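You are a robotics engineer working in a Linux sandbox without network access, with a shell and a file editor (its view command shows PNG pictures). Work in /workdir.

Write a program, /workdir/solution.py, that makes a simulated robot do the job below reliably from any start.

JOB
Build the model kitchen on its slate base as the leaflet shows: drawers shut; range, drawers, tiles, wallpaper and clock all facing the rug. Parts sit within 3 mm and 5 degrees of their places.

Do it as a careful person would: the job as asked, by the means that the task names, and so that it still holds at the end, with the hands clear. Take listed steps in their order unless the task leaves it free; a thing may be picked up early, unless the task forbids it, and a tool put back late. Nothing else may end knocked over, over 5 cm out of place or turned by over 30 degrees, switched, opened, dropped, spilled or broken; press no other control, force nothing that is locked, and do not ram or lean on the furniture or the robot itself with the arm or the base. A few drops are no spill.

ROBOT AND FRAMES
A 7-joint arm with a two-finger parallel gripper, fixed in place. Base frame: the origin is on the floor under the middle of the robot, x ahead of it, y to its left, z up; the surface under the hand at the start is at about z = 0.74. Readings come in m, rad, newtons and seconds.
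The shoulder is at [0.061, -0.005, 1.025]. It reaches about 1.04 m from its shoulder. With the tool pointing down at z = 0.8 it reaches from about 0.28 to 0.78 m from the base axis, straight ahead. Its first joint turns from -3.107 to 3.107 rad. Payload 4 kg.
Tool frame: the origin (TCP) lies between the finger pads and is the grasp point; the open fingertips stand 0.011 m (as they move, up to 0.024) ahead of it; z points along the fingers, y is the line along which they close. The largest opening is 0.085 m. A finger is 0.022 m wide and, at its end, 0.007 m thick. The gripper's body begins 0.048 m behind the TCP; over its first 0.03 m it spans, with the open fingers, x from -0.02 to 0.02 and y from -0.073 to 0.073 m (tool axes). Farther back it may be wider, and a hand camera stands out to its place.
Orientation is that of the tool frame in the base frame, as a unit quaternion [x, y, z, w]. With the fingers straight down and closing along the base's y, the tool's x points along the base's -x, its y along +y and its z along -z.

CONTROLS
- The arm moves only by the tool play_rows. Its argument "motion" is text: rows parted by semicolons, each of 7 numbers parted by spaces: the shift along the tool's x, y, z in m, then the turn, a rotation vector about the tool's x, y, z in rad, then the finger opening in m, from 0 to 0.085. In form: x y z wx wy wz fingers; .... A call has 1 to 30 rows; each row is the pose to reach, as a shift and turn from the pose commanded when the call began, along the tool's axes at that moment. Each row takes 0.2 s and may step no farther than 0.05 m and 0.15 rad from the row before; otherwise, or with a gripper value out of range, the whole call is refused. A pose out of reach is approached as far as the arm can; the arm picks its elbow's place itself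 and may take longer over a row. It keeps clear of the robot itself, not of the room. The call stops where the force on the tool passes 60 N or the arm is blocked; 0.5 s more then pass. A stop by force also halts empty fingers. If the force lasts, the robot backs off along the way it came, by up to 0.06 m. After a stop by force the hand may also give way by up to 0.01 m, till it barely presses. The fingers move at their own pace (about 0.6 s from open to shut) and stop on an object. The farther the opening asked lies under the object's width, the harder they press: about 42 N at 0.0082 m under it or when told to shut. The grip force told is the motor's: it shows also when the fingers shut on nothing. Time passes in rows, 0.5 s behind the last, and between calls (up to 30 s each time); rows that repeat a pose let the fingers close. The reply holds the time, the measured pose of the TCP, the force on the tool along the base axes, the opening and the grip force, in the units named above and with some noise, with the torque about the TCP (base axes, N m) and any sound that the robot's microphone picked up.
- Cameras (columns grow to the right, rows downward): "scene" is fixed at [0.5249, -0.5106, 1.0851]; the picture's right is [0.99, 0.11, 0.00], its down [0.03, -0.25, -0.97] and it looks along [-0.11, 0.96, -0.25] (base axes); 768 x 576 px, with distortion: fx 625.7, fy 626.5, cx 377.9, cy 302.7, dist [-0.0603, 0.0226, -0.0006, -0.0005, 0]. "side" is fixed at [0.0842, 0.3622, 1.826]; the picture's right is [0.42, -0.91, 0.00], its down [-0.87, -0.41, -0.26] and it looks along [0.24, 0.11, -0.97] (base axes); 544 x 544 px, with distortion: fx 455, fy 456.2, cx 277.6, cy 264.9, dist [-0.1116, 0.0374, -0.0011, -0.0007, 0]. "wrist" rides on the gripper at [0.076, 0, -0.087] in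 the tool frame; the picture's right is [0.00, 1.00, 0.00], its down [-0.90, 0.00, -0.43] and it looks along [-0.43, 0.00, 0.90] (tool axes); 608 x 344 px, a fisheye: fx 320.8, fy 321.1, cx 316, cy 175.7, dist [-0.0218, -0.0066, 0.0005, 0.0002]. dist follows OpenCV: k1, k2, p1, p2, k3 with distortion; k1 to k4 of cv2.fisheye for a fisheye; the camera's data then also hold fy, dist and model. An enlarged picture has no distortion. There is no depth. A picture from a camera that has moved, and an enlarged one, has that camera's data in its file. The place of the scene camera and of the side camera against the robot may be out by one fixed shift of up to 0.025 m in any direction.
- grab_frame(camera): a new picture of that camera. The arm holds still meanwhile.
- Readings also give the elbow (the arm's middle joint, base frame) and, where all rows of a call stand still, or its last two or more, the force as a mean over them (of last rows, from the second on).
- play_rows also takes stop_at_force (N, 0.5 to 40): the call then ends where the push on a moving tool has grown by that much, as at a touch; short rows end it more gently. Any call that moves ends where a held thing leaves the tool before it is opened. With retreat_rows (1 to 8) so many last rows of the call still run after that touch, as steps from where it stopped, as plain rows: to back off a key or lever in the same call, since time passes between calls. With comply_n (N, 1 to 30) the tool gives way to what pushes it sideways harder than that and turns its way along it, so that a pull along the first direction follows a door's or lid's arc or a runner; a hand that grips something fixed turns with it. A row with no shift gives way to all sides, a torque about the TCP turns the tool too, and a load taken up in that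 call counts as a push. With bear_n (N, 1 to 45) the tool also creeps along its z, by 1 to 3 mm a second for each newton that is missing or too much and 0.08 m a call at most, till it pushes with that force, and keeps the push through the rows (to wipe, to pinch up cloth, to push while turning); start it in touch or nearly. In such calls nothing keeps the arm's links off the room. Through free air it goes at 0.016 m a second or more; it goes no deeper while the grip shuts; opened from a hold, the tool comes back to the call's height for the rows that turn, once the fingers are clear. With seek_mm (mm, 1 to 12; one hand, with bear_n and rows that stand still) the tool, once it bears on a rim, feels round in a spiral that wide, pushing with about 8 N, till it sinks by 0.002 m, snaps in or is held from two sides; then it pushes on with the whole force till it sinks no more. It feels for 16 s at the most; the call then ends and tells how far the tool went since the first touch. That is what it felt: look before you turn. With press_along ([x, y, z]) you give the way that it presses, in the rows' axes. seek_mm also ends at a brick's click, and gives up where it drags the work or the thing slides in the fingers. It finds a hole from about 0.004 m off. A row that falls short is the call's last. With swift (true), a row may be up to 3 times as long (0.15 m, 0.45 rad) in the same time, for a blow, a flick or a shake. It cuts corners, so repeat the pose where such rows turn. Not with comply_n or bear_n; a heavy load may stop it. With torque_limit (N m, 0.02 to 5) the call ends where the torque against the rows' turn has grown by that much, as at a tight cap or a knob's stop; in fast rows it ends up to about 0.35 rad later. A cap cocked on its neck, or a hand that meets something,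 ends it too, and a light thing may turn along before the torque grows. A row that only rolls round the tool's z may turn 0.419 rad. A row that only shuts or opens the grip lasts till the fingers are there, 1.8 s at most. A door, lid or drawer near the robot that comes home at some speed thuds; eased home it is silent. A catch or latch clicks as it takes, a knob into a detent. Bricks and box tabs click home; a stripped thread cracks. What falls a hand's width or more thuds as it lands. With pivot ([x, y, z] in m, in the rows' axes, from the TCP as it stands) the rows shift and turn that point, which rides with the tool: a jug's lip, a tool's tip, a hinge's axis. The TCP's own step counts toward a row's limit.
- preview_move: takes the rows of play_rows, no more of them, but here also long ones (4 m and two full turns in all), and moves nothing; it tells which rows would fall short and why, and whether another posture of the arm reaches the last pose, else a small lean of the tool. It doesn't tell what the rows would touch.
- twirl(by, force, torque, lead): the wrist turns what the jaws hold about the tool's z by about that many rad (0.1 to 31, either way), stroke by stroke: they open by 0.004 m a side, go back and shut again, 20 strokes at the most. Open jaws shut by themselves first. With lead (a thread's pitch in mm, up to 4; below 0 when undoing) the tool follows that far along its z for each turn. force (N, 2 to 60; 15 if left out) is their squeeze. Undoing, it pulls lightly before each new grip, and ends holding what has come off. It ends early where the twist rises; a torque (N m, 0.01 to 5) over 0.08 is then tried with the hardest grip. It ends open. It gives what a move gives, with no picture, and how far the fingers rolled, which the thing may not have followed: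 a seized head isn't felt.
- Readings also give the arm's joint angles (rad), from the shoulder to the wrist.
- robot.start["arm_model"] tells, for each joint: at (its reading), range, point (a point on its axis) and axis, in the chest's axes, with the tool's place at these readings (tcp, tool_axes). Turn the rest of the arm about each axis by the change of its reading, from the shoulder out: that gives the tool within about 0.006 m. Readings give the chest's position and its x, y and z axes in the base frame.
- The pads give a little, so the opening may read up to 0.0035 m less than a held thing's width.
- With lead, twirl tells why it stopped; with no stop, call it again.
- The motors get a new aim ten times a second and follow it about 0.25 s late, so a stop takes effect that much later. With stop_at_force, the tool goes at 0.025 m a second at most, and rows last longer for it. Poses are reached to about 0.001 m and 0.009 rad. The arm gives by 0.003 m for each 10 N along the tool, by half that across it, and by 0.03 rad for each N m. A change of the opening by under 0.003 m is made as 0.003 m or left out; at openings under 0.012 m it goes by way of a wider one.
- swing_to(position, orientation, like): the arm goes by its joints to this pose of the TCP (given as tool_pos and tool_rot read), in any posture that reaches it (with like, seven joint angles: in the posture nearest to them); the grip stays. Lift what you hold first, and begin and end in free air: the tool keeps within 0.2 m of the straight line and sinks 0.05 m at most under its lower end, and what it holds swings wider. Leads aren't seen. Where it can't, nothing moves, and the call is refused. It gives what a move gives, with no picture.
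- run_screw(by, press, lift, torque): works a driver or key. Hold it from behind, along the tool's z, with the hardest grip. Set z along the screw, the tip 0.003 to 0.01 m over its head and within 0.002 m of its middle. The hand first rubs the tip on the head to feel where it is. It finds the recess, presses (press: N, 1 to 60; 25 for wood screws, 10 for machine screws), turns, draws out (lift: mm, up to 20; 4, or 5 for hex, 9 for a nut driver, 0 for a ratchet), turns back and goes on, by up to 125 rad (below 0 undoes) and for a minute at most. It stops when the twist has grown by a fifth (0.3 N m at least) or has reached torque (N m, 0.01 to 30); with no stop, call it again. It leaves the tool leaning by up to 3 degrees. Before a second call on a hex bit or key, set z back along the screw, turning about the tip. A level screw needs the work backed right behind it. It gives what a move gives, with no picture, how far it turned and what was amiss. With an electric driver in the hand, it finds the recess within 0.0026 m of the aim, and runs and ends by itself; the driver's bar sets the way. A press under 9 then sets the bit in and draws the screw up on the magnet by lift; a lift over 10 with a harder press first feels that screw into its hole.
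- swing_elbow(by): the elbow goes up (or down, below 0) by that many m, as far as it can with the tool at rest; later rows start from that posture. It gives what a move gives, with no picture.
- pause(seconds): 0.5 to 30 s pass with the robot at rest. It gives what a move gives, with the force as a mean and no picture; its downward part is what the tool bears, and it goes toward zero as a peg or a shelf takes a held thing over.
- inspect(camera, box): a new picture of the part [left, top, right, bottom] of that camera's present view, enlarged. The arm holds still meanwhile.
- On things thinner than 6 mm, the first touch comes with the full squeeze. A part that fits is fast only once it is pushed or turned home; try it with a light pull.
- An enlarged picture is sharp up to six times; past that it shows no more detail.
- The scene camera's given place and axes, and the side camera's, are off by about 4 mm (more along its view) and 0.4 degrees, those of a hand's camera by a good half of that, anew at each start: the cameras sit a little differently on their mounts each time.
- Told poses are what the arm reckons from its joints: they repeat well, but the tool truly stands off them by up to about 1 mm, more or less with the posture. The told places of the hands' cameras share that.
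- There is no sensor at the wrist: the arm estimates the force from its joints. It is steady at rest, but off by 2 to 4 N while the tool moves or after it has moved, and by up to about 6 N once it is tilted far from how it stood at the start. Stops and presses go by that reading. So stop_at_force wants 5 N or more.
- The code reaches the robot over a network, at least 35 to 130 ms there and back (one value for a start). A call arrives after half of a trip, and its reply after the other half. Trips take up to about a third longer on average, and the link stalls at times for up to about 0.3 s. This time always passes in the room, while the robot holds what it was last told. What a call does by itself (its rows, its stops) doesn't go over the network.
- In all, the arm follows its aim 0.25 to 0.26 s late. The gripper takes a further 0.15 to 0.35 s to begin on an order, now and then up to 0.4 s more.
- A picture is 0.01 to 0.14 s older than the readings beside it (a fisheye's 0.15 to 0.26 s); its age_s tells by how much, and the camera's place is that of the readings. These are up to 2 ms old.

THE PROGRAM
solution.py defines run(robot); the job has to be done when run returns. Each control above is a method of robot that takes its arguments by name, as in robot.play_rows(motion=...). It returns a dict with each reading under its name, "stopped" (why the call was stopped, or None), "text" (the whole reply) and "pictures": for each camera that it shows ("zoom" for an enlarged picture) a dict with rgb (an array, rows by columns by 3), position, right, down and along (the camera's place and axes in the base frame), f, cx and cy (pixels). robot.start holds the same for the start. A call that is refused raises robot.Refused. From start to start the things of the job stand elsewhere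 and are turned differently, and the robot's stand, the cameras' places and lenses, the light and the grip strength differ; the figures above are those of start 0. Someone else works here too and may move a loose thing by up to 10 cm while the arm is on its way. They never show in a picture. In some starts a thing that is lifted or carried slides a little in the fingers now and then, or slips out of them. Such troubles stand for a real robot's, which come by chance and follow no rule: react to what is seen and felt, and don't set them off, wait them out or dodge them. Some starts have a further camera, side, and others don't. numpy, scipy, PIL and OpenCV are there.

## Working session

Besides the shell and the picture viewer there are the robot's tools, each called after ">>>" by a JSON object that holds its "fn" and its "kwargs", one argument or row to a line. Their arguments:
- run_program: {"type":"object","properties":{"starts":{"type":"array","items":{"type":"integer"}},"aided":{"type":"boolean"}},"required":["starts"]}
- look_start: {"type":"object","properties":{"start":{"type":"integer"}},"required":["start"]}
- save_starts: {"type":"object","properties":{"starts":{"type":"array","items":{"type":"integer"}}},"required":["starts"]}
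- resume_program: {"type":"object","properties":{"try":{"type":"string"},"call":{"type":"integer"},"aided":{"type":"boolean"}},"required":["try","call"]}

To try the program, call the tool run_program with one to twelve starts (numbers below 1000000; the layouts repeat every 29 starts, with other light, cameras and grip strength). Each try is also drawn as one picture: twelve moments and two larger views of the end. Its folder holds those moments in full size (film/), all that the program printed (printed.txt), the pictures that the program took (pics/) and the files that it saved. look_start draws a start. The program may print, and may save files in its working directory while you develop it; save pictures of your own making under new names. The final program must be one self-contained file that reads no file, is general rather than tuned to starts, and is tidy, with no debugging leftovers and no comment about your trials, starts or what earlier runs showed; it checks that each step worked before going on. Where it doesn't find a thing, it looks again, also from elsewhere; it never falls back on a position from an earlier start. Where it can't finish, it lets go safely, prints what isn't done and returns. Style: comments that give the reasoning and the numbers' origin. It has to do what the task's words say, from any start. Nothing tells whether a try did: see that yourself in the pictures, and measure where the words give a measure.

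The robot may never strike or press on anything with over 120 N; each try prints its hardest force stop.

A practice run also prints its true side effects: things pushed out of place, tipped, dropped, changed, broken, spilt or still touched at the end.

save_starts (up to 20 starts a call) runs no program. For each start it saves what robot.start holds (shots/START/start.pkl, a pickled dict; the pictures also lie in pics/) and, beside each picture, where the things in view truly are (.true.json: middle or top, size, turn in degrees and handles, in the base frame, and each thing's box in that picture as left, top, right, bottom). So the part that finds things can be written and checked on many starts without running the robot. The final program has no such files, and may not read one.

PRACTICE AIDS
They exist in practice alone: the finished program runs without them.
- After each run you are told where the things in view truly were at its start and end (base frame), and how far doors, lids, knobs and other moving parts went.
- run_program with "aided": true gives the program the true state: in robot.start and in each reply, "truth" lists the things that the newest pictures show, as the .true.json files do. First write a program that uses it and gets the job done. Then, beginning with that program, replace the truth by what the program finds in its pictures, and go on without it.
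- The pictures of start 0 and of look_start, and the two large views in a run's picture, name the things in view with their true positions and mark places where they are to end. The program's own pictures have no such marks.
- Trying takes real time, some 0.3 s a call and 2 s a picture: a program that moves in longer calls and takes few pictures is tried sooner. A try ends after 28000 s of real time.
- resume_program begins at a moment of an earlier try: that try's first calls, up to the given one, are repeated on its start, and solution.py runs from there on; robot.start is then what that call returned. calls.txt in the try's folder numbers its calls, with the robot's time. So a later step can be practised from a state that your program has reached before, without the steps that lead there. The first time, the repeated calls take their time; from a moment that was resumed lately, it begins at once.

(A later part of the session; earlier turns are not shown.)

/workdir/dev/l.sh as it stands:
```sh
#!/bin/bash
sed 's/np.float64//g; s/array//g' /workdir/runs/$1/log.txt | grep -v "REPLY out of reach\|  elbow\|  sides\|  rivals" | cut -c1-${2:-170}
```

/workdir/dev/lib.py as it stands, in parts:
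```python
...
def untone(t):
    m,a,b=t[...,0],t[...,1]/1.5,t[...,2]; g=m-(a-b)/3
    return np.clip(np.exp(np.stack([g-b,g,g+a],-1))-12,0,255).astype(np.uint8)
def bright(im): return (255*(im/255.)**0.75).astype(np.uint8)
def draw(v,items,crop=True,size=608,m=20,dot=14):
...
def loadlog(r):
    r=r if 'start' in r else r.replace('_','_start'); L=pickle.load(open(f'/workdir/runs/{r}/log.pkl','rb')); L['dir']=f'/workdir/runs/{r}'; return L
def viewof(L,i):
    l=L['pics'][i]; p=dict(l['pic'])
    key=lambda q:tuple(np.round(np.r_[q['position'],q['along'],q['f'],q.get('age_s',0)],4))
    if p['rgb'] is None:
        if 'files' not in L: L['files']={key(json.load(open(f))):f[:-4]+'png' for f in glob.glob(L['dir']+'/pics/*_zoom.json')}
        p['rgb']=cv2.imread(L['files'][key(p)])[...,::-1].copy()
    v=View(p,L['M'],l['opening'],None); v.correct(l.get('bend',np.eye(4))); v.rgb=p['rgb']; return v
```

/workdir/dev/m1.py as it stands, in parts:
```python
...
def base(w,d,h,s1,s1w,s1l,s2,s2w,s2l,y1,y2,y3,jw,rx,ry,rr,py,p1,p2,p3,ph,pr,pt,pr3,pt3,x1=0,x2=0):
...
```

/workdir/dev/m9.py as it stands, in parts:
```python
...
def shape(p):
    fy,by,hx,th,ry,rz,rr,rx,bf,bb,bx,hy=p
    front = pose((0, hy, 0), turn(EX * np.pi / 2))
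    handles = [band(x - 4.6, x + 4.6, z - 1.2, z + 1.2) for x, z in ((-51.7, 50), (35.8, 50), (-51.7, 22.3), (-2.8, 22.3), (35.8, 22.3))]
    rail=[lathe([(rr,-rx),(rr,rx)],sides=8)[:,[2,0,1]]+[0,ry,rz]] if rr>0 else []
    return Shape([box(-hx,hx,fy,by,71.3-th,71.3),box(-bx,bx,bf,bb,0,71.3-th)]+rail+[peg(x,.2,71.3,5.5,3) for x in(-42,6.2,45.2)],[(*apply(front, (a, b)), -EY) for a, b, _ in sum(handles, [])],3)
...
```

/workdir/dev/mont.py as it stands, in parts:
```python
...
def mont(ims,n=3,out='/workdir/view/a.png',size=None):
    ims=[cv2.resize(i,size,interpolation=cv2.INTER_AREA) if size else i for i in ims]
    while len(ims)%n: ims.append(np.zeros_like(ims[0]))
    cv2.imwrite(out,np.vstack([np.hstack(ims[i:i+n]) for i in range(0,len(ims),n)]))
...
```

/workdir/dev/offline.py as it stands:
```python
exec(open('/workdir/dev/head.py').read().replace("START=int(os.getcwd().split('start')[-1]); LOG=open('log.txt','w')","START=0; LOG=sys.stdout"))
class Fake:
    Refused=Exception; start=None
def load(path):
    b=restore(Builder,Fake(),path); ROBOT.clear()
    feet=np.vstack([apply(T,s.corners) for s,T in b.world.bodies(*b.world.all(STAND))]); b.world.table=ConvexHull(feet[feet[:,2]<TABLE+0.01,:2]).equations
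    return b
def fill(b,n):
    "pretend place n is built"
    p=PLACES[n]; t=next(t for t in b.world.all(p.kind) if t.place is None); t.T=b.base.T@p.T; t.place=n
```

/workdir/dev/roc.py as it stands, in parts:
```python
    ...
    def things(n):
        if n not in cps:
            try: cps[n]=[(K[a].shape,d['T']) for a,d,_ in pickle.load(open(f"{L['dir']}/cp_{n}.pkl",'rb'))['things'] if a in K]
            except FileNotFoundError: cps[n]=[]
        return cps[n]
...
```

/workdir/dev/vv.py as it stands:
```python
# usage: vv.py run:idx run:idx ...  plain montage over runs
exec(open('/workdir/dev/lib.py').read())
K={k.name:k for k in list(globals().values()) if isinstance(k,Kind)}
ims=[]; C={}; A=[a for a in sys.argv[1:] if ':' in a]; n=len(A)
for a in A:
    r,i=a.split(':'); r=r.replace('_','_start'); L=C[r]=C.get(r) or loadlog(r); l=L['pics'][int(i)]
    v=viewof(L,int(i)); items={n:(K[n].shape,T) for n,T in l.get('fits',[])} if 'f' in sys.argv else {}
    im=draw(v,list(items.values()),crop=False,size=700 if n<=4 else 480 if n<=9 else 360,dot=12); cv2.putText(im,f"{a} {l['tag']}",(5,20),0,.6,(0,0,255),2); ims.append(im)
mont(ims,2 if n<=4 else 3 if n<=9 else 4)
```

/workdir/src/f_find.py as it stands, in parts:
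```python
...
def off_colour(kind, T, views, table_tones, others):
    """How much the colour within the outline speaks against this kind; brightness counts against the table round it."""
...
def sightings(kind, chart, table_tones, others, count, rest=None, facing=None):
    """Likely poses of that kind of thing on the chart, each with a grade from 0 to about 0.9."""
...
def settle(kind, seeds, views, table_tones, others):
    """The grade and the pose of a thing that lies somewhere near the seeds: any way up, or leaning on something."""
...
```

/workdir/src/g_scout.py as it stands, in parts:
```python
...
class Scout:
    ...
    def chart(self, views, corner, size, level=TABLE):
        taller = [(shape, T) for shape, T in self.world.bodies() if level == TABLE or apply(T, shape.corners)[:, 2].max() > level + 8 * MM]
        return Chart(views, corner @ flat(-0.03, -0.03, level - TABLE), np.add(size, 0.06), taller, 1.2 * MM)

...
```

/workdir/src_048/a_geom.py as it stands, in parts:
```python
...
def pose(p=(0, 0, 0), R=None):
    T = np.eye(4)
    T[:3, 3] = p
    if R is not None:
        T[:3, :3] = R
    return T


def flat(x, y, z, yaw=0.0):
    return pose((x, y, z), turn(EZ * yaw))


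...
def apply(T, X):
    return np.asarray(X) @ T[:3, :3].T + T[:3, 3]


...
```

View /workdir/view/a.png

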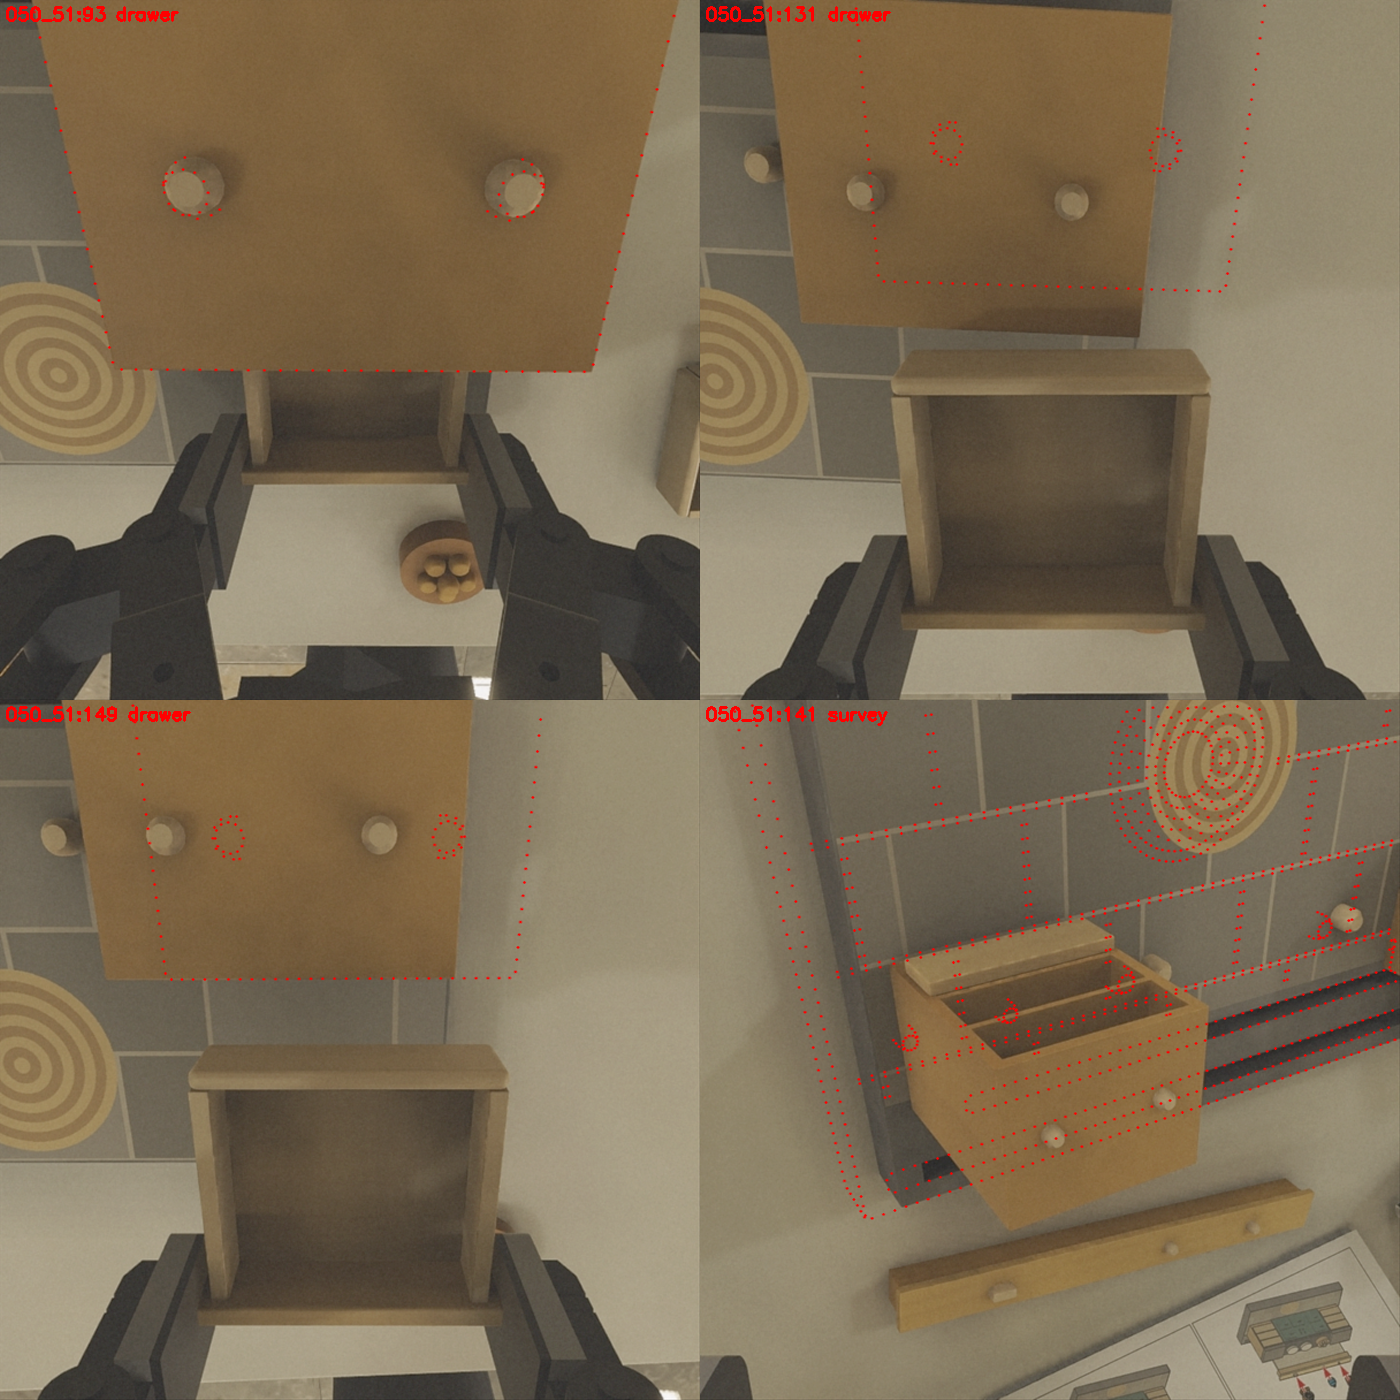

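```bash
cd /workdir; grep -h "fit#.* base" runs/050_start*/log.txt runs/048_start*/log.txt | awk '{print $4}' | sort | tr '\n' ' '; echo; dev/l.sh 050_start47 170 | awk -F'[][]' '$2>=1670 && $2<=1770' | head -30; python3 dev/vv.py f 050_47:268 050_47:269 050_47:270 050_47:271 050_47:272 050_47:273 050_47:274 050_47:280 050_47:330
```

```text
0.36 0.41 0.46 0.53 0.54 0.57 0.59 0.63 0.64 0.64 0.65 0.66 0.66 0.66 0.67 0.67 0.68 0.69 0.69 0.70 0.70 0.71 0.71 0.72 0.72 0.72 0.73 0.73 0.73 0.74 0.74 0.74 0.75 0.76 0.76 0.76 0.78 0.78 0.79 0.79 0.79 0.79 0.79 0.80 0.80 0.80 0.80 0.81 0.81 0.81 0.82 0.82 0.82 0.83 0.83 0.83 0.84 0.84 0.84 0.84 0.84 0.84 0.84 0.84 0.84 0.85 0.85 0.85 0.85 0.85 0.85 0.85 0.85 0.85 0.85 0.86 0.86 0.86 0.86 0.86 0.86 0.86 0.86 0.86 0.86 0.86 0.86 0.86 0.86 0.86 0.86 0.86 0.86 0.87 0.87 0.87 0.87 0.87 0.87 0.87 0.87 0.87 0.87 0.87 0.87 0.87 0.87 0.87 0.87 0.87 0.87 0.87 0.87 0.88 0.88 0.88 0.88 0.88 0.88 0.88 0.88 0.88 0.88 0.88 0.88 0.88 0.88 0.88 0.88 0.88 0.88 0.88 0.88 0.89 0.89 0.89 0.89 0.89 0.89 0.89 0.89 0.89 0.89 0.89 0.89 0.89 0.89 0.89 0.89 0.89 0.89 0.89 0.89 0.89 0.90 0.90 0.90 0.90 0.90 0.90 0.90 0.90 0.90 0.90 0.90 0.90 0.90 0.90 0.90 0.90 0.90 0.90 0.90 0.90 0.90 0.90 0.90 0.90 0.90 0.91 0.91 0.91 0.91 0.91 0.91 0.91 0.91 0.91 0.91 0.91 0.91 0.91 0.91 0.91 0.91 0.91 0.91 0.92 0.92 0.92 0.92 0.92 0.92 0.92 0.92 0.92 0.92 0.92 0.92 0.92 0.92 0.92 0.93 0.93 0.93 0.93 0.93 0.93 0.93 0.93 0.93 0.93 0.93 0.93 0.93 0.93 0.93 0.93 0.93 0.93 0.93 0.93 0.93 0.93 0.93 0.93 0.93 0.93 0.93 0.93 0.93 0.93 0.94 0.94 0.94 0.94 0.94 0.94 0.94 0.94 0.94 0.94 0.94 0.94 0.94 0.94 0.94 0.94 0.94 0.94 0.94 0.94 0.94 0.94 0.94 0.94 0.94 0.94 0.94 0.94 0.94 0.95 0.95 0.95 0.95 0.95 0.95 0.95 0.95 0.95 0.95 0.95 0.95 0.95 0.95 0.95 0.95 0.95 0.95 0.95 0.95 0.95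 0.95 0.95 0.95 0.95 0.95 0.96 0.96 0.96 0.96 0.96 0.96 0.96 
[1689]   fit#266 plant 0.88 134 [ 0.07 -0.19  0.  ] -0.0 
[1689] plan plant 0.22 [ 0.    0.   31.37] [ 0.  0. -1.] 0.039 0.031
[1695]   fit#267 plant 0.95 62 [-0.35 -0.04  0.  ] 0.0 
[1695]   fit#267 plant 0.95 62 [-0.35 -0.04  0.  ] 0.0 
[1698]   fit#268 plant 0.88 65 [0.13 0.1  0.  ] 0.0 
[1698]   fit#268 plant 0.90 128 [ 0.06  0.04 -0.  ] 0.0 
[1701]   fit#269 plant 0.95 71 [-0.04  0.07  0.  ] 0.0 
[1701]   fit#269 plant 0.92 199 [-0.02  0.03 -0.  ] 0.0 
[1702]   gripped 18.4 19.0 16.4 [-0.47  2.28 -1.48]
[1703]   fit#270 plant 0.93 51 [-0.11  0.05 -0.  ] 0.0 
[1704]   low way (24, (0.0))
[1711]   REPLY stopped in row 6 the held thing left the tool; the commanded pose is now the measured one
[1711]   REPLY heard thud
[1711]   short stopped in row 6: the held thing left the tool; the commanded pose is now the measured one [0.03 0.05] [ 1.2  0.7 -1.3]
[1712] STOP [1.148, 0.77, 0.091, 1.063, -0.072, 1.314, 0.195] [ 1.12  0.7   0.    1.16 -0.    1.29  0.19] [1.12 0.57 0.95 0.   0.   0.19] ((0.025554030635094475), (0.0496
[1712] TROUBLE the arm stopped (stopped in row 6: the held thing left the tool; the commanded pose is now the measured one)
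[1713] DROPPED plant at [-68.55  65.43 159.37]
[1769] hunt#274 plant 0.55 -> 0.00 [-32.19 -30.67   9.59] up [ 0.   -0.99  0.1 ]
```

View /workdir/view/a.png

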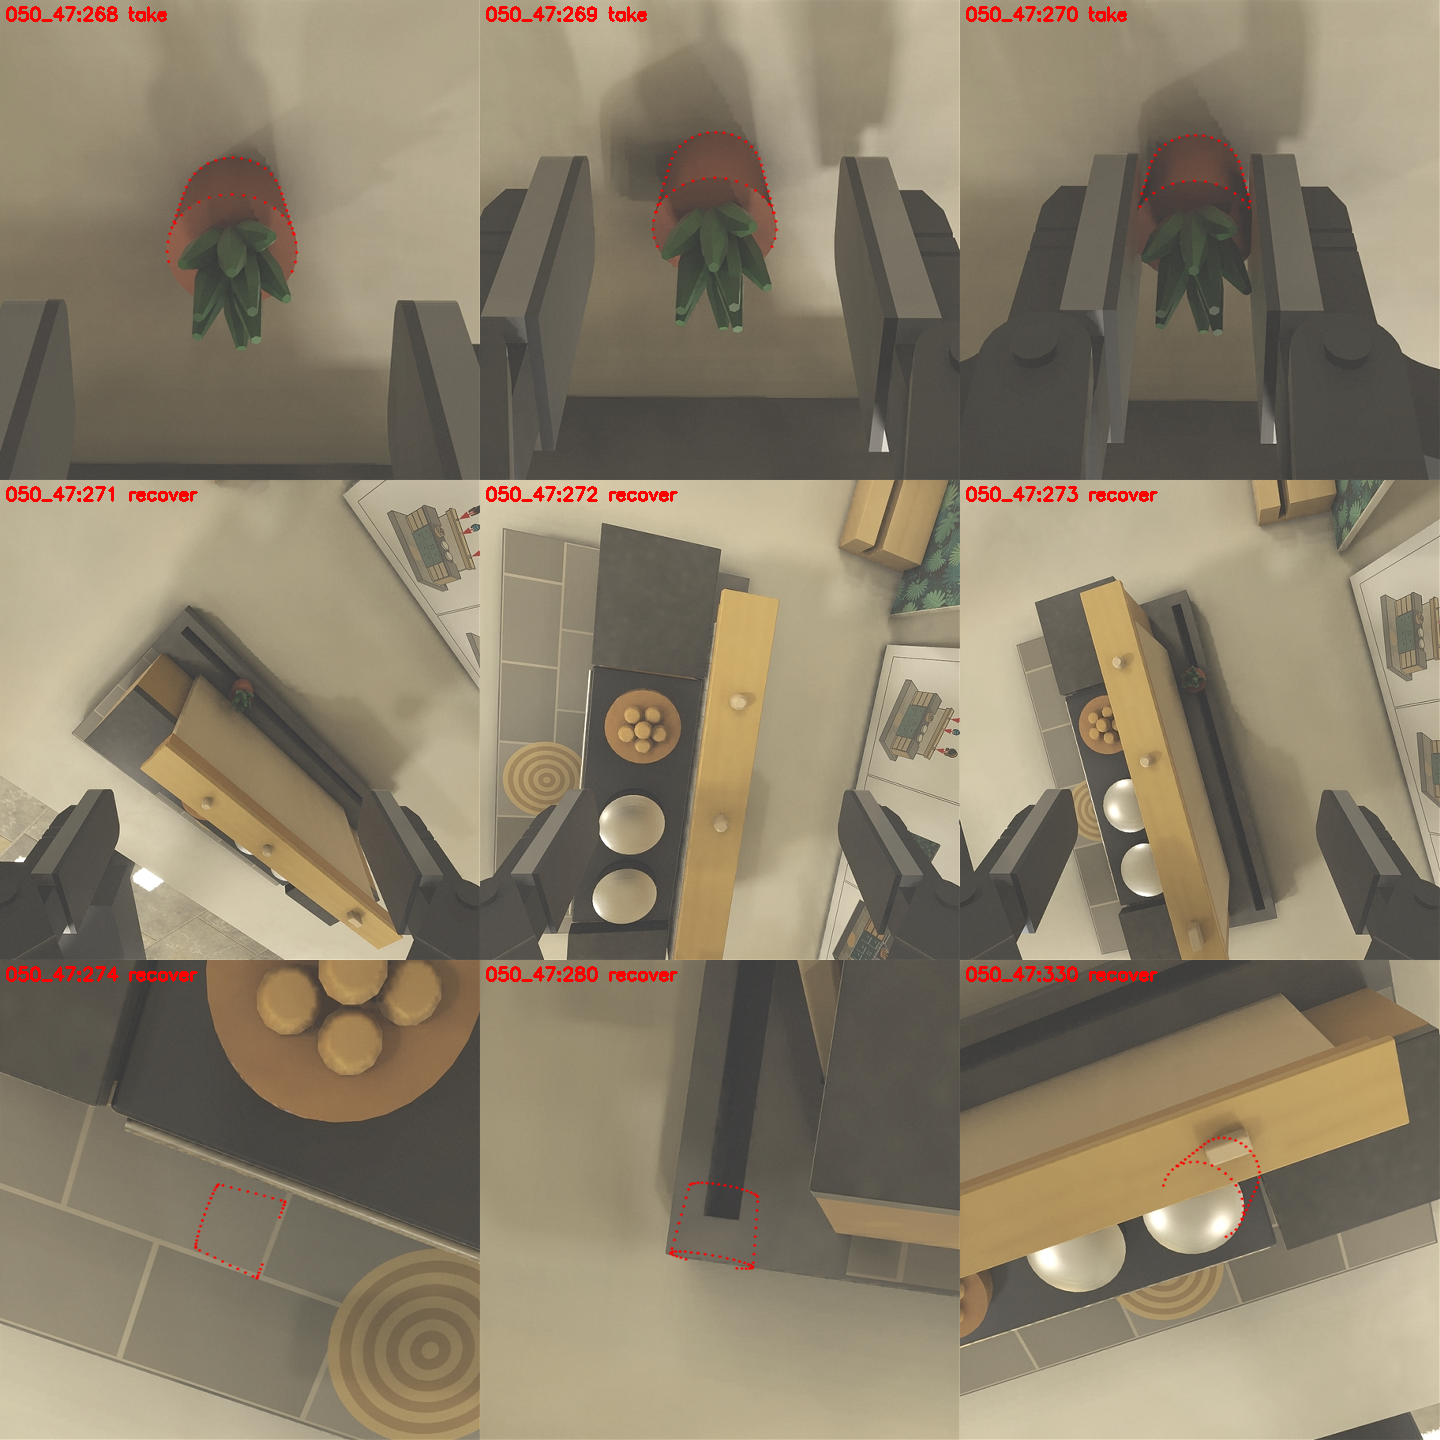

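```bash
cd /workdir; cat src/f_find.py; sed -n '/^class Chart/,/^def calibrate/p' src/c_view.py; grep -n "PLANT\|VASE =\|CLOCK =\|^class Kind" -A0 src/d_parts.py; sed -n '/^class Kind/,/^[A-Z]* = /p' src/d_parts.py
```

```text
# ---------------------------------------------------------------- telling things in pictures

def best_views(shape, T, views, others, count):
    X = apply(T, shape.p[::1 + len(shape.p) // 40])
    worth = np.array([view.shows(X, others).mean() ** 2 * view.f / np.linalg.norm(view.eye - X.mean(0)) for view in views])
    return [views[k] for k in np.argsort(-worth)[:count] if worth[k] > 0.1 * worth.max()]


def level_slack(T, shift, yaw):
    """Slack (see refine) of a thing that stays on a level surface, on whichever side it rests."""
    up = np.abs(T[2, :3])
    return np.r_[shift * np.sqrt(np.maximum(1 - up ** 2, 0)), yaw * up]


def footprint(X):
    return cv2.convexHull((X[:, :2] / MM).astype(np.float32))


def misplaced(shape, T, others, leeway=0.0):
    """Whether it would hang in the air, or run into another thing by more than that share of its outline."""
    corners = apply(T, shape.corners)
    outline, bottom = footprint(corners), corners[:, 2].min()
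    carried = on_table = bottom < TABLE + 0.012
    for other, U in others:
        theirs = apply(U, other.corners)
        low = theirs[theirs[:, 2] < bottom + 0.04]
        area = cv2.intersectConvexConvex(outline, footprint(low))[0] if len(low) else 0
        rise = theirs[:, 2].max() - bottom  # pegs stand up to 7 mm out of a top
        if area > 60 + leeway * cv2.contourArea(outline) and (on_table or rise > 8 * MM):
            return True
        carried |= area > 0 and abs(rise) < 8 * MM
    return not carried


def off_hue(colours, tones, table_tones):
    """How far tones are from the nearest of these colours' hues, which count from the table's. Full sun washes hues out."""
    seen, glare, offs = (tones - table_tones)[..., 1:], np.clip((tones[..., 0] - 4.9) / 0.4, 0, 1), []
    for hue in colours[:, 1:]:
        depth = np.clip(seen @ hue / (hue @ hue + 1e-6), 0.75 - 0.55 * glare, 1.3)
        offs.append(np.linalg.norm(seen - depth[..., None] * hue, axis=-1))
    return np.maximum(np.min(offs, 0) - 0.07 - 0.1 * glare, 0)


def off_colour(kind, T, views, table_tones, others):
    """How much the colour within the outline speaks against this kind; brightness counts against the table round it."""
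    shape, random, offs = kind.shape, np.random.default_rng(0), []
    inside = apply(T, shape.middle + 0.75 * np.sqrt(random.random((60, 1))) * (random.choice(shape.p, 60) - shape.middle))
    outside = lathe([(shape.radius + 0.012, TABLE)], *apply(T, shape.middle)[:2])
    for view in views:
        spots = inside[view.shows(inside, others)], outside[view.shows(outside, [*others, (shape, T)])]
        if len(spots[0]):
            tones, table = (view.tones(view.project(X))[:, 0] if len(X) else table_tones[None] for X in spots)
            darker = np.abs(np.median(tones[:, 0]) - np.median(table[:, 0]) - kind.tones(T)[:, 0]).min()
            offs.append(0.6 * np.median(off_hue(kind.tones(T), tones, table_tones)) + 0.08 * np.clip(darker - 0.35, 0, 1))
    return np.median(offs) if offs else 0.1


def sightings(kind, chart, table_tones, others, count, rest=None, facing=None):
    """Likely poses of that kind of thing on the chart, each with a grade from 0 to about 0.9."""
    shape, leeway, rest = kind.shape, 0.0 if rest is None else 0.4, kind.upright if rest is None else rest
    spins = kind.turns != ROUND or abs(rest[2, 2]) < 0.9
    width, depth, _ = np.ptp(apply(rest, shape.corners), axis=0)
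    # From above a thing is easily taken the wrong way round, a nearly square one also sideways.
    ways = np.arange(0, 2 * np.pi, np.pi / 2 if abs(width - depth) < 0.15 * width else np.pi) if spins and kind.turns != 2 else [0]
    blur = min(width, depth, 0.04) / 4 / chart.cell
    tones = cv2.GaussianBlur(np.where(chart.seen[..., None], chart.tones, table_tones), (0, 0), blur)
    handicap = 0.6 * off_hue(kind.tones(rest), tones, table_tones)
    found = []
    for score, place in chart.candidates(shape, rest, 2 * np.pi / max(kind.turns, 1) * spins, handicap):
        poses = [place @ spin(EZ * way) @ rest for way in ways]
        poses = [T for T in poses if chart.covers(apply(T, shape.corners), 0.03) and not misplaced(shape, T, others, leeway)]
        poses = [T for T in poses if facing is None or unit(facing - T[:3, 3]) @ T[:3, 1] < -0.2]
        views = best_views(shape, poses[0], chart.views, others, 3 if shape.radius < 0.1 else 6) if poses else []
        if not views:
            continue
        if shape.radius > 0.15:  # its long edges say little about where it stands along them
            shifts = [np.outer(spaced(0.09, 0.003), T[:3, 0]) for T in poses]
            poses = [moved(T, s[search(shape, [T], s, views, 0.003, others).argmax()]) for T, s in zip(poses, shifts)]
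        T, share, _ = max((refine(shape, T, views, (4, 3, 2, 1.5, 1.2), level_slack(T, 5 * MM, 0.15 * spins), others) for T in poses),
                          key=lambda fit: fit.evidence)
        found.append(((score + share) / 2 - off_colour(kind, T, views, table_tones, others), T))
        if len(found) == count:
            break
    return sorted(found, key=lambda sighting: -sighting[0])


def attitudes(kind, seeds):
    """Poses round these ones, tilted in steps of 6 mm at the rim, and for a small thing all its other attitudes too."""
    shape, X = kind.shape, apply(seeds[0], kind.core)
    steps = np.arange(-3, 4) * min(6 * MM / shape.radius, 10 * DEG)
    poses = [about(apply(T, kind.core), seeds[0][:3, :3] @ w) @ T for T in seeds for w in across(seeds[0], steps)]
    if shape.radius < 0.06:
        z = np.linspace(-0.99, 0.99, 80)
        ups = np.c_[np.sqrt(1 - z * z)[:, None] * np.c_[np.cos(2.4 * np.arange(80)), np.sin(2.4 * np.arange(80))], z]  # a golden spiral
        if kind.turns == ROUND:
            ups = [turn(EX * a * DEG) @ EZ for a in range(5, 180, 10)]
        tilts = [turn(unit(np.cross(up, EZ)) * np.arccos(up[2])) for up in ups]
        poses += [pose(X, turn(EZ * yaw * DEG) @ R) @ pose(-kind.core) for R in tilts for yaw in range(0, 360, 15)]
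    return poses


def across(T, steps):
    """A grid of turns about the two of a pose's axes that are nearest to level."""
    a, b = np.eye(3)[np.argsort(np.abs(T[2, :3]))[:2]]
    return [s * a + t * b for s in steps for t in steps]


def lies(shape, T, others):
    """Whether it touches the table or another thing there, and runs into neither. Pegs may reach into it."""
    height = apply(T, shape.corners)[:, 2].min() - TABLE
    touched = [(other, U) for other, U in others if gap(shape, T, other, U, 3 * MM) < 3 * MM]
    deepest = min([height] + [other.distance(apply(inv(U) @ T, shape.p)).min() for other, U in touched])
    twins = [np.linalg.norm(apply(U, shape.middle) - apply(T, shape.middle)) < 5 * MM for other, U in touched if other is shape]
    return deepest > -2.5 * MM and (height < 3 * MM or bool(touched)) and not any(twins)


def settle(kind, seeds, views, table_tones, others):
    """The grade and the pose of a thing that lies somewhere near the seeds: any way up, or leaning on something."""
    shape, poses = kind.shape, attitudes(kind, seeds)
    step = max(0.1 * min(shape.radius, 0.04), 2.5 * MM)
    sideways = spaced(max(2 * step, 0.01 * (kind.turns == ROUND), 7.5 * MM), step)
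    shifts = np.array(list(itertools.product(sideways, sideways, np.arange(-2, 4) * step)))
    scores = search(shape, poses, shifts, views, step)
    starts = [moved(poses[k], shifts[scores[k].argmax()]) for k in np.argsort(-scores.max(1))[:30]]
    slack = (4 * MM,) * 3 + (0.15, 0.15, 0.15 * (kind.turns != ROUND))
    fits = [refine(shape, T, views, (4, 3, 2, 1.2, 0.8, 0.6), slack, others, blur=BLUR) for T in seeds + starts]
    fits = [fit for fit in fits if lies(shape, fit.T, others)]
    graded = [(fit.evidence - fit.length * off, fit.share - off, fit.T) for fit in fits for off in [off_colour(kind, fit.T, views, table_tones, others)]]
    _, grade, T = max(graded, key=lambda entry: entry[0], default=(0, 0, seeds[0]))
    return grade, levelled(kind, T)


def levelled(kind, T):
    """The pose without what is mere noise in its tilt; a round thing is spun so that its x is level."""
    middle = apply(T, kind.shape.middle)
    if kind.turns == ROUND and abs(T[2, 2]) < 0.999:
        T = T @ spin(EZ * np.arctan2(T[2, 0], -T[2, 1]))
    up = T[:3, :3] @ max((rest[2, :3] for rest in kind.rests), key=lambda up: up @ T[2, :3])
    if up[2] > np.cos(1.2 * MM / min(kind.shape.radius, 0.04)):
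        T = about(middle, unit(np.cross(up, EZ)) * np.arccos(min(up[2], 1))) @ T
        height = apply(T, kind.shape.corners)[:, 2].min() - TABLE
        T = moved(T, EZ * sum(level - height for level in (0, BASE_HEIGHT) if abs(level - height) < 2.5 * MM))
    return T
class Chart:
    """A stretch of a level surface as the views show it, laid out in square cells like a map.

    An edge is sharp only in the layer at its own height; in the others the views disagree on it.
    """

    def __init__(self, views, corner, size, others=(), cell=1.5 * MM):
        self.views, self.corner, self.cell, self.layers = views, corner, cell, {}
        self.size = np.array(size)
        j, i = np.meshgrid(*(np.arange(fft.next_fast_len(int(s / cell))) for s in size))
        self.X = apply(corner, np.stack([j, i, 0 * i], -1) * cell)
        self.masks = [view.uncovered(others) for view in views]
        self.tones, count = np.zeros(self.X.shape, np.float32), np.zeros((*i.shape, 1))
        for tones, mask in self.flattened(2 * LAYER):
            self.tones += tones * mask[..., None]
            count += mask[..., None]
        self.tones /= np.maximum(count, 1)
        self.seen = count[..., 0] > 0

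    def flattened(self, height):
        """Each view's tones in the plane at that height over the surface, and where it sees that plane."""
        corners = self.X[(0, 0, 1), (0, 1, 0)] + EZ * height
        for view, uncovered in zip(self.views, self.masks):
            origin, along, across = apply(inv(view.camera), corners)
            K = np.array([[view.f, 0, view.centre[0]], [0, view.f, view.centre[1]], [0, 0, 1]])
            H = K @ np.c_[along - origin, across - origin, origin]
            shrink = np.clip(self.cell * view.f / abs(view.eye[2] - corners[0, 2]), 1, 8)
            tones, mask = (cv2.warpPerspective(image, H, self.X.shape[1::-1], flags=cv2.INTER_LINEAR | cv2.WARP_INVERSE_MAP)
                           for image in (cv2.GaussianBlur(view.packed * TONE_STEP, (0, 0), 0.3 * shrink), uncovered))
            yield tones, (mask > 252) & ((self.X + EZ * height - view.eye) @ view.camera[:3, 2] > 0)

    def layer(self, height):
        """The spectrum of the edge directions at that height."""
        if height not in self.layers:
            edges, count = np.zeros((*self.X.shape[:2], 2), np.float32), np.zeros(self.X.shape[:2])
            for tones, mask in self.flattened(height):
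                x, y, w, h = cv2.boundingRect(mask.astype(np.uint8))
                if w * h:
                    part = slice(y, y + h), slice(x, x + w)
                    edges[part] += edge_field(tones[part], 1.0, 1.6) * mask[part][..., None]
                    count += mask
            self.layers[height] = fft.fft2(((edges @ [1, 1j]) / np.maximum(count, 1)).astype(np.complex64))
        return self.layers[height]

    def covers(self, X, beyond=0.0):
        Y = apply(inv(self.corner), X)[..., :2]
        return ((Y > -beyond) & (Y < self.size + beyond)).all()

    def candidates(self, shape, rest, sweep, handicap):
        """Scores and places of a shape that rests like that, turned by up to `sweep`; the best first."""
        p, span, up = apply(rest, shape.p), shape.span @ rest[:3, :3].T, rest[2, :3]
        i = ((shape.n1 @ up > 0.01) != (shape.n2 @ up > 0.01)) | (shape.bright.any(1) & (shape.n1 @ up > 0.3))
        i &= shape.sharp & ~shape.hides(shape.p, 10 * up) & (np.hypot(span[:, 0], span[:, 1]) > 0.1 * MM)
        p, span, level = p[i, :2] @ [1, 1j] / self.cell, span[i, :2] @ [1, 1j], np.round(p[i, 2] / LAYER)
        levels = [k for k in np.unique(level) if np.abs(span[level == k]).sum() > 0.12 * np.abs(span).sum()] or [np.median(level)]
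        weights = -span ** 2 / np.abs(span) / np.abs(span[np.isin(level, levels)]).sum()  # the normal's angle, doubled
        best, best_yaw = np.full(self.X.shape[:2], -1.0), np.zeros(self.X.shape[:2])
        for yaw in np.arange(0, sweep + 1e-9, np.clip(1.4 / np.abs(p).max(), 1.5 * DEG, 10 * DEG)):
            spun, spectrum = np.exp(1j * (yaw - yaw_of(self.corner))), 0
            for k in levels:
                template, at = np.zeros(best.shape, np.complex64), np.round(p[level == k] * spun)
                np.add.at(template, (at.imag.astype(int) % len(best), at.real.astype(int) % best.shape[1]), weights[level == k] * spun ** 2)
                spectrum = spectrum + self.layer(k * LAYER) * fft.fft2(template).conj()
            score = fft.ifft2(spectrum).real
            best_yaw[score > best] = yaw
            best = np.maximum(best, score)
        apart_cells = 2 * int(15 * MM / self.cell) + 1
        rank = best - handicap
        i, j = np.nonzero((rank == cv2.dilate(rank, np.ones((apart_cells, apart_cells)))) & (best > 0.25))
        order = np.argsort(-rank[i, j])[:200]
        return [(best[k], flat(*self.X[k], best_yaw[k])) for k in zip(i[order], j[order])]


def calibrate(shape, T, views, errors):
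87:class Kind:
--
128:PLANT = Kind("plant", Shape([lathe([(7.9, 0), (9.5, 15.8)])], hole(0, 3.3), vague=[lathe([(5, 15.8), (9, 26), (4, 35)], sides=12)]),
--
130:VASE = Kind("vase", Shape([lathe([(6.9, 0), (9.4, 5), (9.1, 12.3), (3.55, 18.3)]), lathe([(3.55, 18.3), (3.55, 21)])], hole(0, 3.3)),
--
132:CLOCK = Kind("clock", clock_shape(), (-0.14, 0.23, 0.38), sides=[(-0.95, -0.08, -0.13)])
--
146:STOCK = {RANGE: 1, CARCASS: 2, MANTEL: 1, DRAWER: 6, WORKTOP: 2, HINGE: 2, SCONES: 1, VASE: 1, PLANT: 1, CLOCK: 1, LID: 2, NUT: 4}
--
160:    PLANT: [(EX, box(-9.5, 9.5, -3, 3, 10, 15.8))],  # a cone creeps up the pads, so it starts near their tips
class Kind:
    """A sort of thing: its shape, its tones against the table's, and how often it looks the same in a turn."""

    def __init__(self, name, shape, colours=(0, 0, 0), turns=1, sides=()):
        self.name, self.shape, self.colours, self.turns, self.sides = name, shape, np.atleast_2d(colours), turns, sides
        self.upright = flat(0, 0, -shape.lo[2])
        self.core = (shape.p[shape.sharp].min(0) + shape.p[shape.sharp].max(0)) / 2  # the middle, not counting leaves and scones

    def tones(self, T):
        """Its tones from above at that pose; those of its sides fill much of its outline only once it has fallen over."""
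        return self.colours if T[2, 2] > 0.9 else np.array([*self.colours, *self.sides])

    def marks(self):
        """The edges that tell its front from its back: those that a half turn does not bring onto others."""
        p = self.shape.p
        return self.shape.weighted(1 * ((cKDTree(p * [-1, -1, 1]).query(p)[0] > 2.6 * MM) | self.shape.bright.any(1)))

    def rests(self):
        """The ways in which it can lie on a level surface, from upright to upside down."""
        faces, middle, poses = ConvexHull(self.shape.corners).equations, self.core, [self.upright]
        for down in {ROUND: (EY,), 2: (EY, EX), 1: (EY, -EY, EX, -EX)}[self.turns] + (EZ,):
            # It lies on the face of its hull that is under its middle.
            *normal, offset = min(faces[faces[:, :3] @ down > 0.1], key=lambda f: -(f[:3] @ middle + f[3]) / (f[:3] @ down))
            R = Rotation.align_vectors([-EZ, np.cross(down, EZ) + EX * down[2]], [normal, np.cross(down, EZ) + EX * down[2]], [1e3, 1])[0].as_matrix()
            poses.append(pose(-(R @ middle) * [1, 1, 0] - EZ * offset, R))
        return poses


ROUND = 0
```

```bash
cd /workdir; sed -n 120,135p src/d_parts.py; cat dev/hb.py | head -40; cat > dev/p47.py <<'EOF'
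exec(open('/workdir/dev/offline.py').read())
exec(open('/workdir/dev/lib.py').read().split("exec(")[0]) if 0 else None
EOF
cat dev/lib.py | head -50
```

```text
DRAWER = Kind("drawer", drawer_shape(), (-0.22, 0.15, 0.11))
WORKTOP = Kind("worktop", Shape([box(-28.9, 28.9, -25.4, 25.4, 0, 7.6)], hole(-16, 3.5) + hole(16, 3.5)), (-0.67, -0.03, -0.09), 2)
RANGE = Kind("range", range_shape(), [(-0.66, -0.08, -0.1), (-0.9, -0.6, -0.15)])
SCONES = Kind("scone board", Shape([lathe([(17, 0), (17, 9.5)])], hole(0, 3.7), vague=[lathe([(13.5, 9.5), (12.5, 18)], sides=12)]), (-0.3, 0.29, 0.26), ROUND)
LID = Kind("hotplate lid", Shape([lathe([(15, 0), (15, 4)]), lathe([(15.5, 4), (15.5, 9.1), (12, 10), (7, 10.7), (1, 11)])], hole(0, 3.7)),
           (0, 0.02, 0.04), ROUND)
TILES = Kind("tile panel", Shape([box(-95, 95, -3, 3, 0, 130)], step=4))
MANTEL = Kind("mantel", mantel_shape(), (-0.12, 0.22, 0.3))
PLANT = Kind("plant", Shape([lathe([(7.9, 0), (9.5, 15.8)])], hole(0, 3.3), vague=[lathe([(5, 15.8), (9, 26), (4, 35)], sides=12)]),
             [(-0.7, -0.1, 0.06), (-0.4, 0.65, 0.13), (-0.8, -0.45, 0.16)], ROUND)
VASE = Kind("vase", Shape([lathe([(6.9, 0), (9.4, 5), (9.1, 12.3), (3.55, 18.3)]), lathe([(3.55, 18.3), (3.55, 21)])], hole(0, 3.3)),
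            (-0.35, -0.6, -0.23), ROUND)
CLOCK = Kind("clock", clock_shape(), (-0.14, 0.23, 0.38), sides=[(-0.95, -0.08, -0.13)])
WALL = Kind("wallpaper wall", Shape([box(-124.5, 124.5, -3.5, 3.5, 0, 196)], step=4))
RACK = Kind("rack", Shape([box(-90, 90, *y, 0, 23.5) for y in ((-19, -4), (4, 38), (46, 61))], step=4))
# The two panels stand in the rack's slots, whose floors are 5 mm up; the wall leans back a little.
exec(open('/workdir/dev/offline.py').read())
import re
SAVED.append({})
def hunts(run):
    out=[]; cp='stock'
    for l in open(f'/workdir/runs/{run}/log.txt'):
        m=re.search(r'CHECKPOINT (\S+)',l)
        if m: cp=m.group(1).replace('cp_','').replace('.pkl','').strip(':,')
        m=re.search(r'hunt#(\d+) (.*?) ([\d.]+) -> ([-\d.]+)',l)
        if m: out.append((int(m.group(1)),m.group(2),cp,float(m.group(3)),float(m.group(4))))
    return out
def case(run,i,name,cp):
    b=load(f'{run}/cp_{cp}.pkl'); L=loadlog(run); kind=KINDS[name]
    T=[f for f in L['pics'][i]['fits'] if f[0]==name][0][1]
    V=[viewof(L,k) for k in range(i,i+3) if 'fits' in L['pics'][k] and np.allclose(L['pics'][k]['fits'][0][1],T)]
    others=[t.body for t in b.world.things if not (t.kind is kind and t.place is None)]
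    return b,L,kind,T,V,others
if __name__=='__main__':
  for run in sys.argv[1:]:
    run=run.replace('_','_start')
    for i,name,cp,g0,g1 in hunts(run)[:12]:
        try: b,L,kind,T,V,others=case(run,i,name,cp)
        except Exception as e: print(run,i,'ERR',repr(e)[:60]); continue
        t0=time.time(); g,U=settle(kind,[T],V,b.table_tones,others); off=off_colour(kind,U,V,b.table_tones,others)
        print(run.replace('start',''),i,name,f'{g0:.2f} {g1:.2f} -> {g:.2f} off {off:.2f}',np.round(apply(inv(b.base.T)@U,kind.shape.middle)/MM).astype(int),U[2,:3].round(2),f'{time.time()-t0:.0f}s',flush=True)
import sys,pickle,glob,time,json,os,traceback
SAVED=[]; NOTE=[]; KNOWN={'time_s','tool_pos','tool_rot','wrist_force','ft_torque','opening','grasp_force','joint angles','elbow','chest position','chest axes','text','pictures','stopped','arm_model','truth','mean force',"joints allow a turn about the tool's z of"}
log=print
for _f in sorted(glob.glob('/workdir/src/[a-z]_*.py')): exec(compile(open(_f).read(),_f,'exec'))
sys.path.insert(0,'/workdir/dev')
from mont import mont
np.set_printoptions(precision=2,suppress=True,linewidth=180)
def loadrun(d,M=None):
    L=pickle.load(open(d+'/log.pkl','rb')); M=np.eye(4) if M is None else M; V=[]
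    for l in L['pics']: v=View(l['pic'],M,l['opening'],None); v.tag=l['tag']; V.append(v)
    return L,V
def untone(t):
    m,a,b=t[...,0],t[...,1]/1.5,t[...,2]; g=m-(a-b)/3
    return np.clip(np.exp(np.stack([g-b,g,g+a],-1))-12,0,255).astype(np.uint8)
def bright(im): return (255*(im/255.)**0.75).astype(np.uint8)
def draw(v,items,crop=True,size=608,m=20,dot=14):
    lo=np.zeros(2); hi=v.size*1.
    if crop:
        us=np.vstack([v.project(apply(T,s.corners)) for s,T in items]); lo=np.maximum(us.min(0)-m,0); hi=np.minimum(us.max(0)+m,v.size)
    k=size/max(max(hi-lo),10)
    im=bright(cv2.warpAffine(v.rgb[...,::-1],np.array([[k,0,-k*lo[0]],[0,k,-k*lo[1]]]),(size,size),flags=cv2.INTER_CUBIC)).copy()
    for n,(s,T) in enumerate(items):
        i=v.outline(s,T,items[:n]+items[n+1:])
        for u in (v.project(apply(T,s.p[i]))-lo)*k: cv2.circle(im,(int(u[0]*16),int(u[1]*16)),dot,(0,0,255),-1,cv2.LINE_AA,4)
    return im
def truth(s):
    th={}
    for f in glob.glob(f'/workdir/shots/{s%29}/pics/*.true.json'):
        for t in json.load(open(f))['things']: th[(t['name'],*t['centre'])]=t
    return list(th.values())
def loadlog(r):
    r=r if 'start' in r else r.replace('_','_start'); L=pickle.load(open(f'/workdir/runs/{r}/log.pkl','rb')); L['dir']=f'/workdir/runs/{r}'; return L
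def viewof(L,i):
    l=L['pics'][i]; p=dict(l['pic'])
    key=lambda q:tuple(np.round(np.r_[q['position'],q['along'],q['f'],q.get('age_s',0)],4))
    if p['rgb'] is None:
        if 'files' not in L: L['files']={key(json.load(open(f))):f[:-4]+'png' for f in glob.glob(L['dir']+'/pics/*_zoom.json')}
        p['rgb']=cv2.imread(L['files'][key(p)])[...,::-1].copy()
    v=View(p,L['M'],l['opening'],None); v.correct(l.get('bend',np.eye(4))); v.rgb=p['rgb']; return v
```

```bash
cd /workdir; cat > dev/p47.py <<'EOF'
exec(open('/workdir/dev/offline.py').read())
SAVED.append({})
b=load('050_start47/cp_15.pkl'); L=loadlog('050_47')
pl=b.world.all(PLANT)[0]; b.world.things.remove(pl)
V=[viewof(L,i) for i in (271,272,273)]
X=apply(b.base.T,np.array([-68.55,65.43,159.37])*MM); half=0.06+PLANT.shape.radius
area=(pose((X[0]-half,X[1]-half,TABLE)),(2*half,2*half))
bodies=b.world.bodies()
for level in (TABLE,TABLE+BASE_HEIGHT):
    ch=b.chart(V,*area,level)
    for rest in PLANT.rests:
        print(level,rest[2,2].round(1),[(round(g,2),np.round(apply(inv(b.base.T),T[:3,3])/MM)) for g,T in sightings(PLANT,ch,b.table_tones,bodies,4,rest)])
    cv2.imwrite(f'view/c{int(level*1000)}.png',cv2.resize(bright(untone(np.where(ch.seen[...,None],ch.tones,0))),None,fx=3,fy=3))
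T=b.base.T@flat(-0.068,0.063,0)
g,U=settle(PLANT,[T],V,b.table_tones,bodies); print(g,apply(inv(b.base.T),U[:3,3])/MM,U[2,:3], off_colour(PLANT,U,V,b.table_tones,bodies))
print(WALL_SLOT,TILE_SLOT,BASE.shape.lo,BASE.shape.hi)
ims=[draw(v,[(PLANT.shape,U)],size=400,m=40) for v in V]+[cv2.resize(cv2.imread('view/c762.png'),(400,400))]
mont(ims,2)
EOF
python3 dev/p47.py
```

```text
0.74 1.0 []
0.74 0.1 [(np.float64(0.49), array([-119.,   66.,  -14.])), (np.float64(0.26), array([-150.,  -23.,  -14.])), (np.float64(0.25), array([ -1.,  88., -14.])), (np.float64(0.14), array([-214.,   46.,  -14.]))]
0.74 -1.0 []
0.762 1.0 [(np.float64(0.45), array([-25., -30.,  -0.])), (np.float64(0.4), array([-116.,  -47.,   -0.])), (np.float64(0.33), array([-66.,  64.,  -0.]))]
0.762 0.1 [(np.float64(0.61), array([-50., -31.,   8.])), (np.float64(0.47), array([-98., -30.,   8.])), (np.float64(0.36), array([-128.,   67.,    8.])), (np.float64(0.35), array([-106.,  -49.,    8.]))]
0.762 -1.0 []
0.7117227502339399 [-62.    61.57  -1.92] [ 0.   -0.06  1.  ] 0.05458347346648294
63.5 43.55 [-0.13 -0.07 -0.02] [0.13 0.07 0.01]
```

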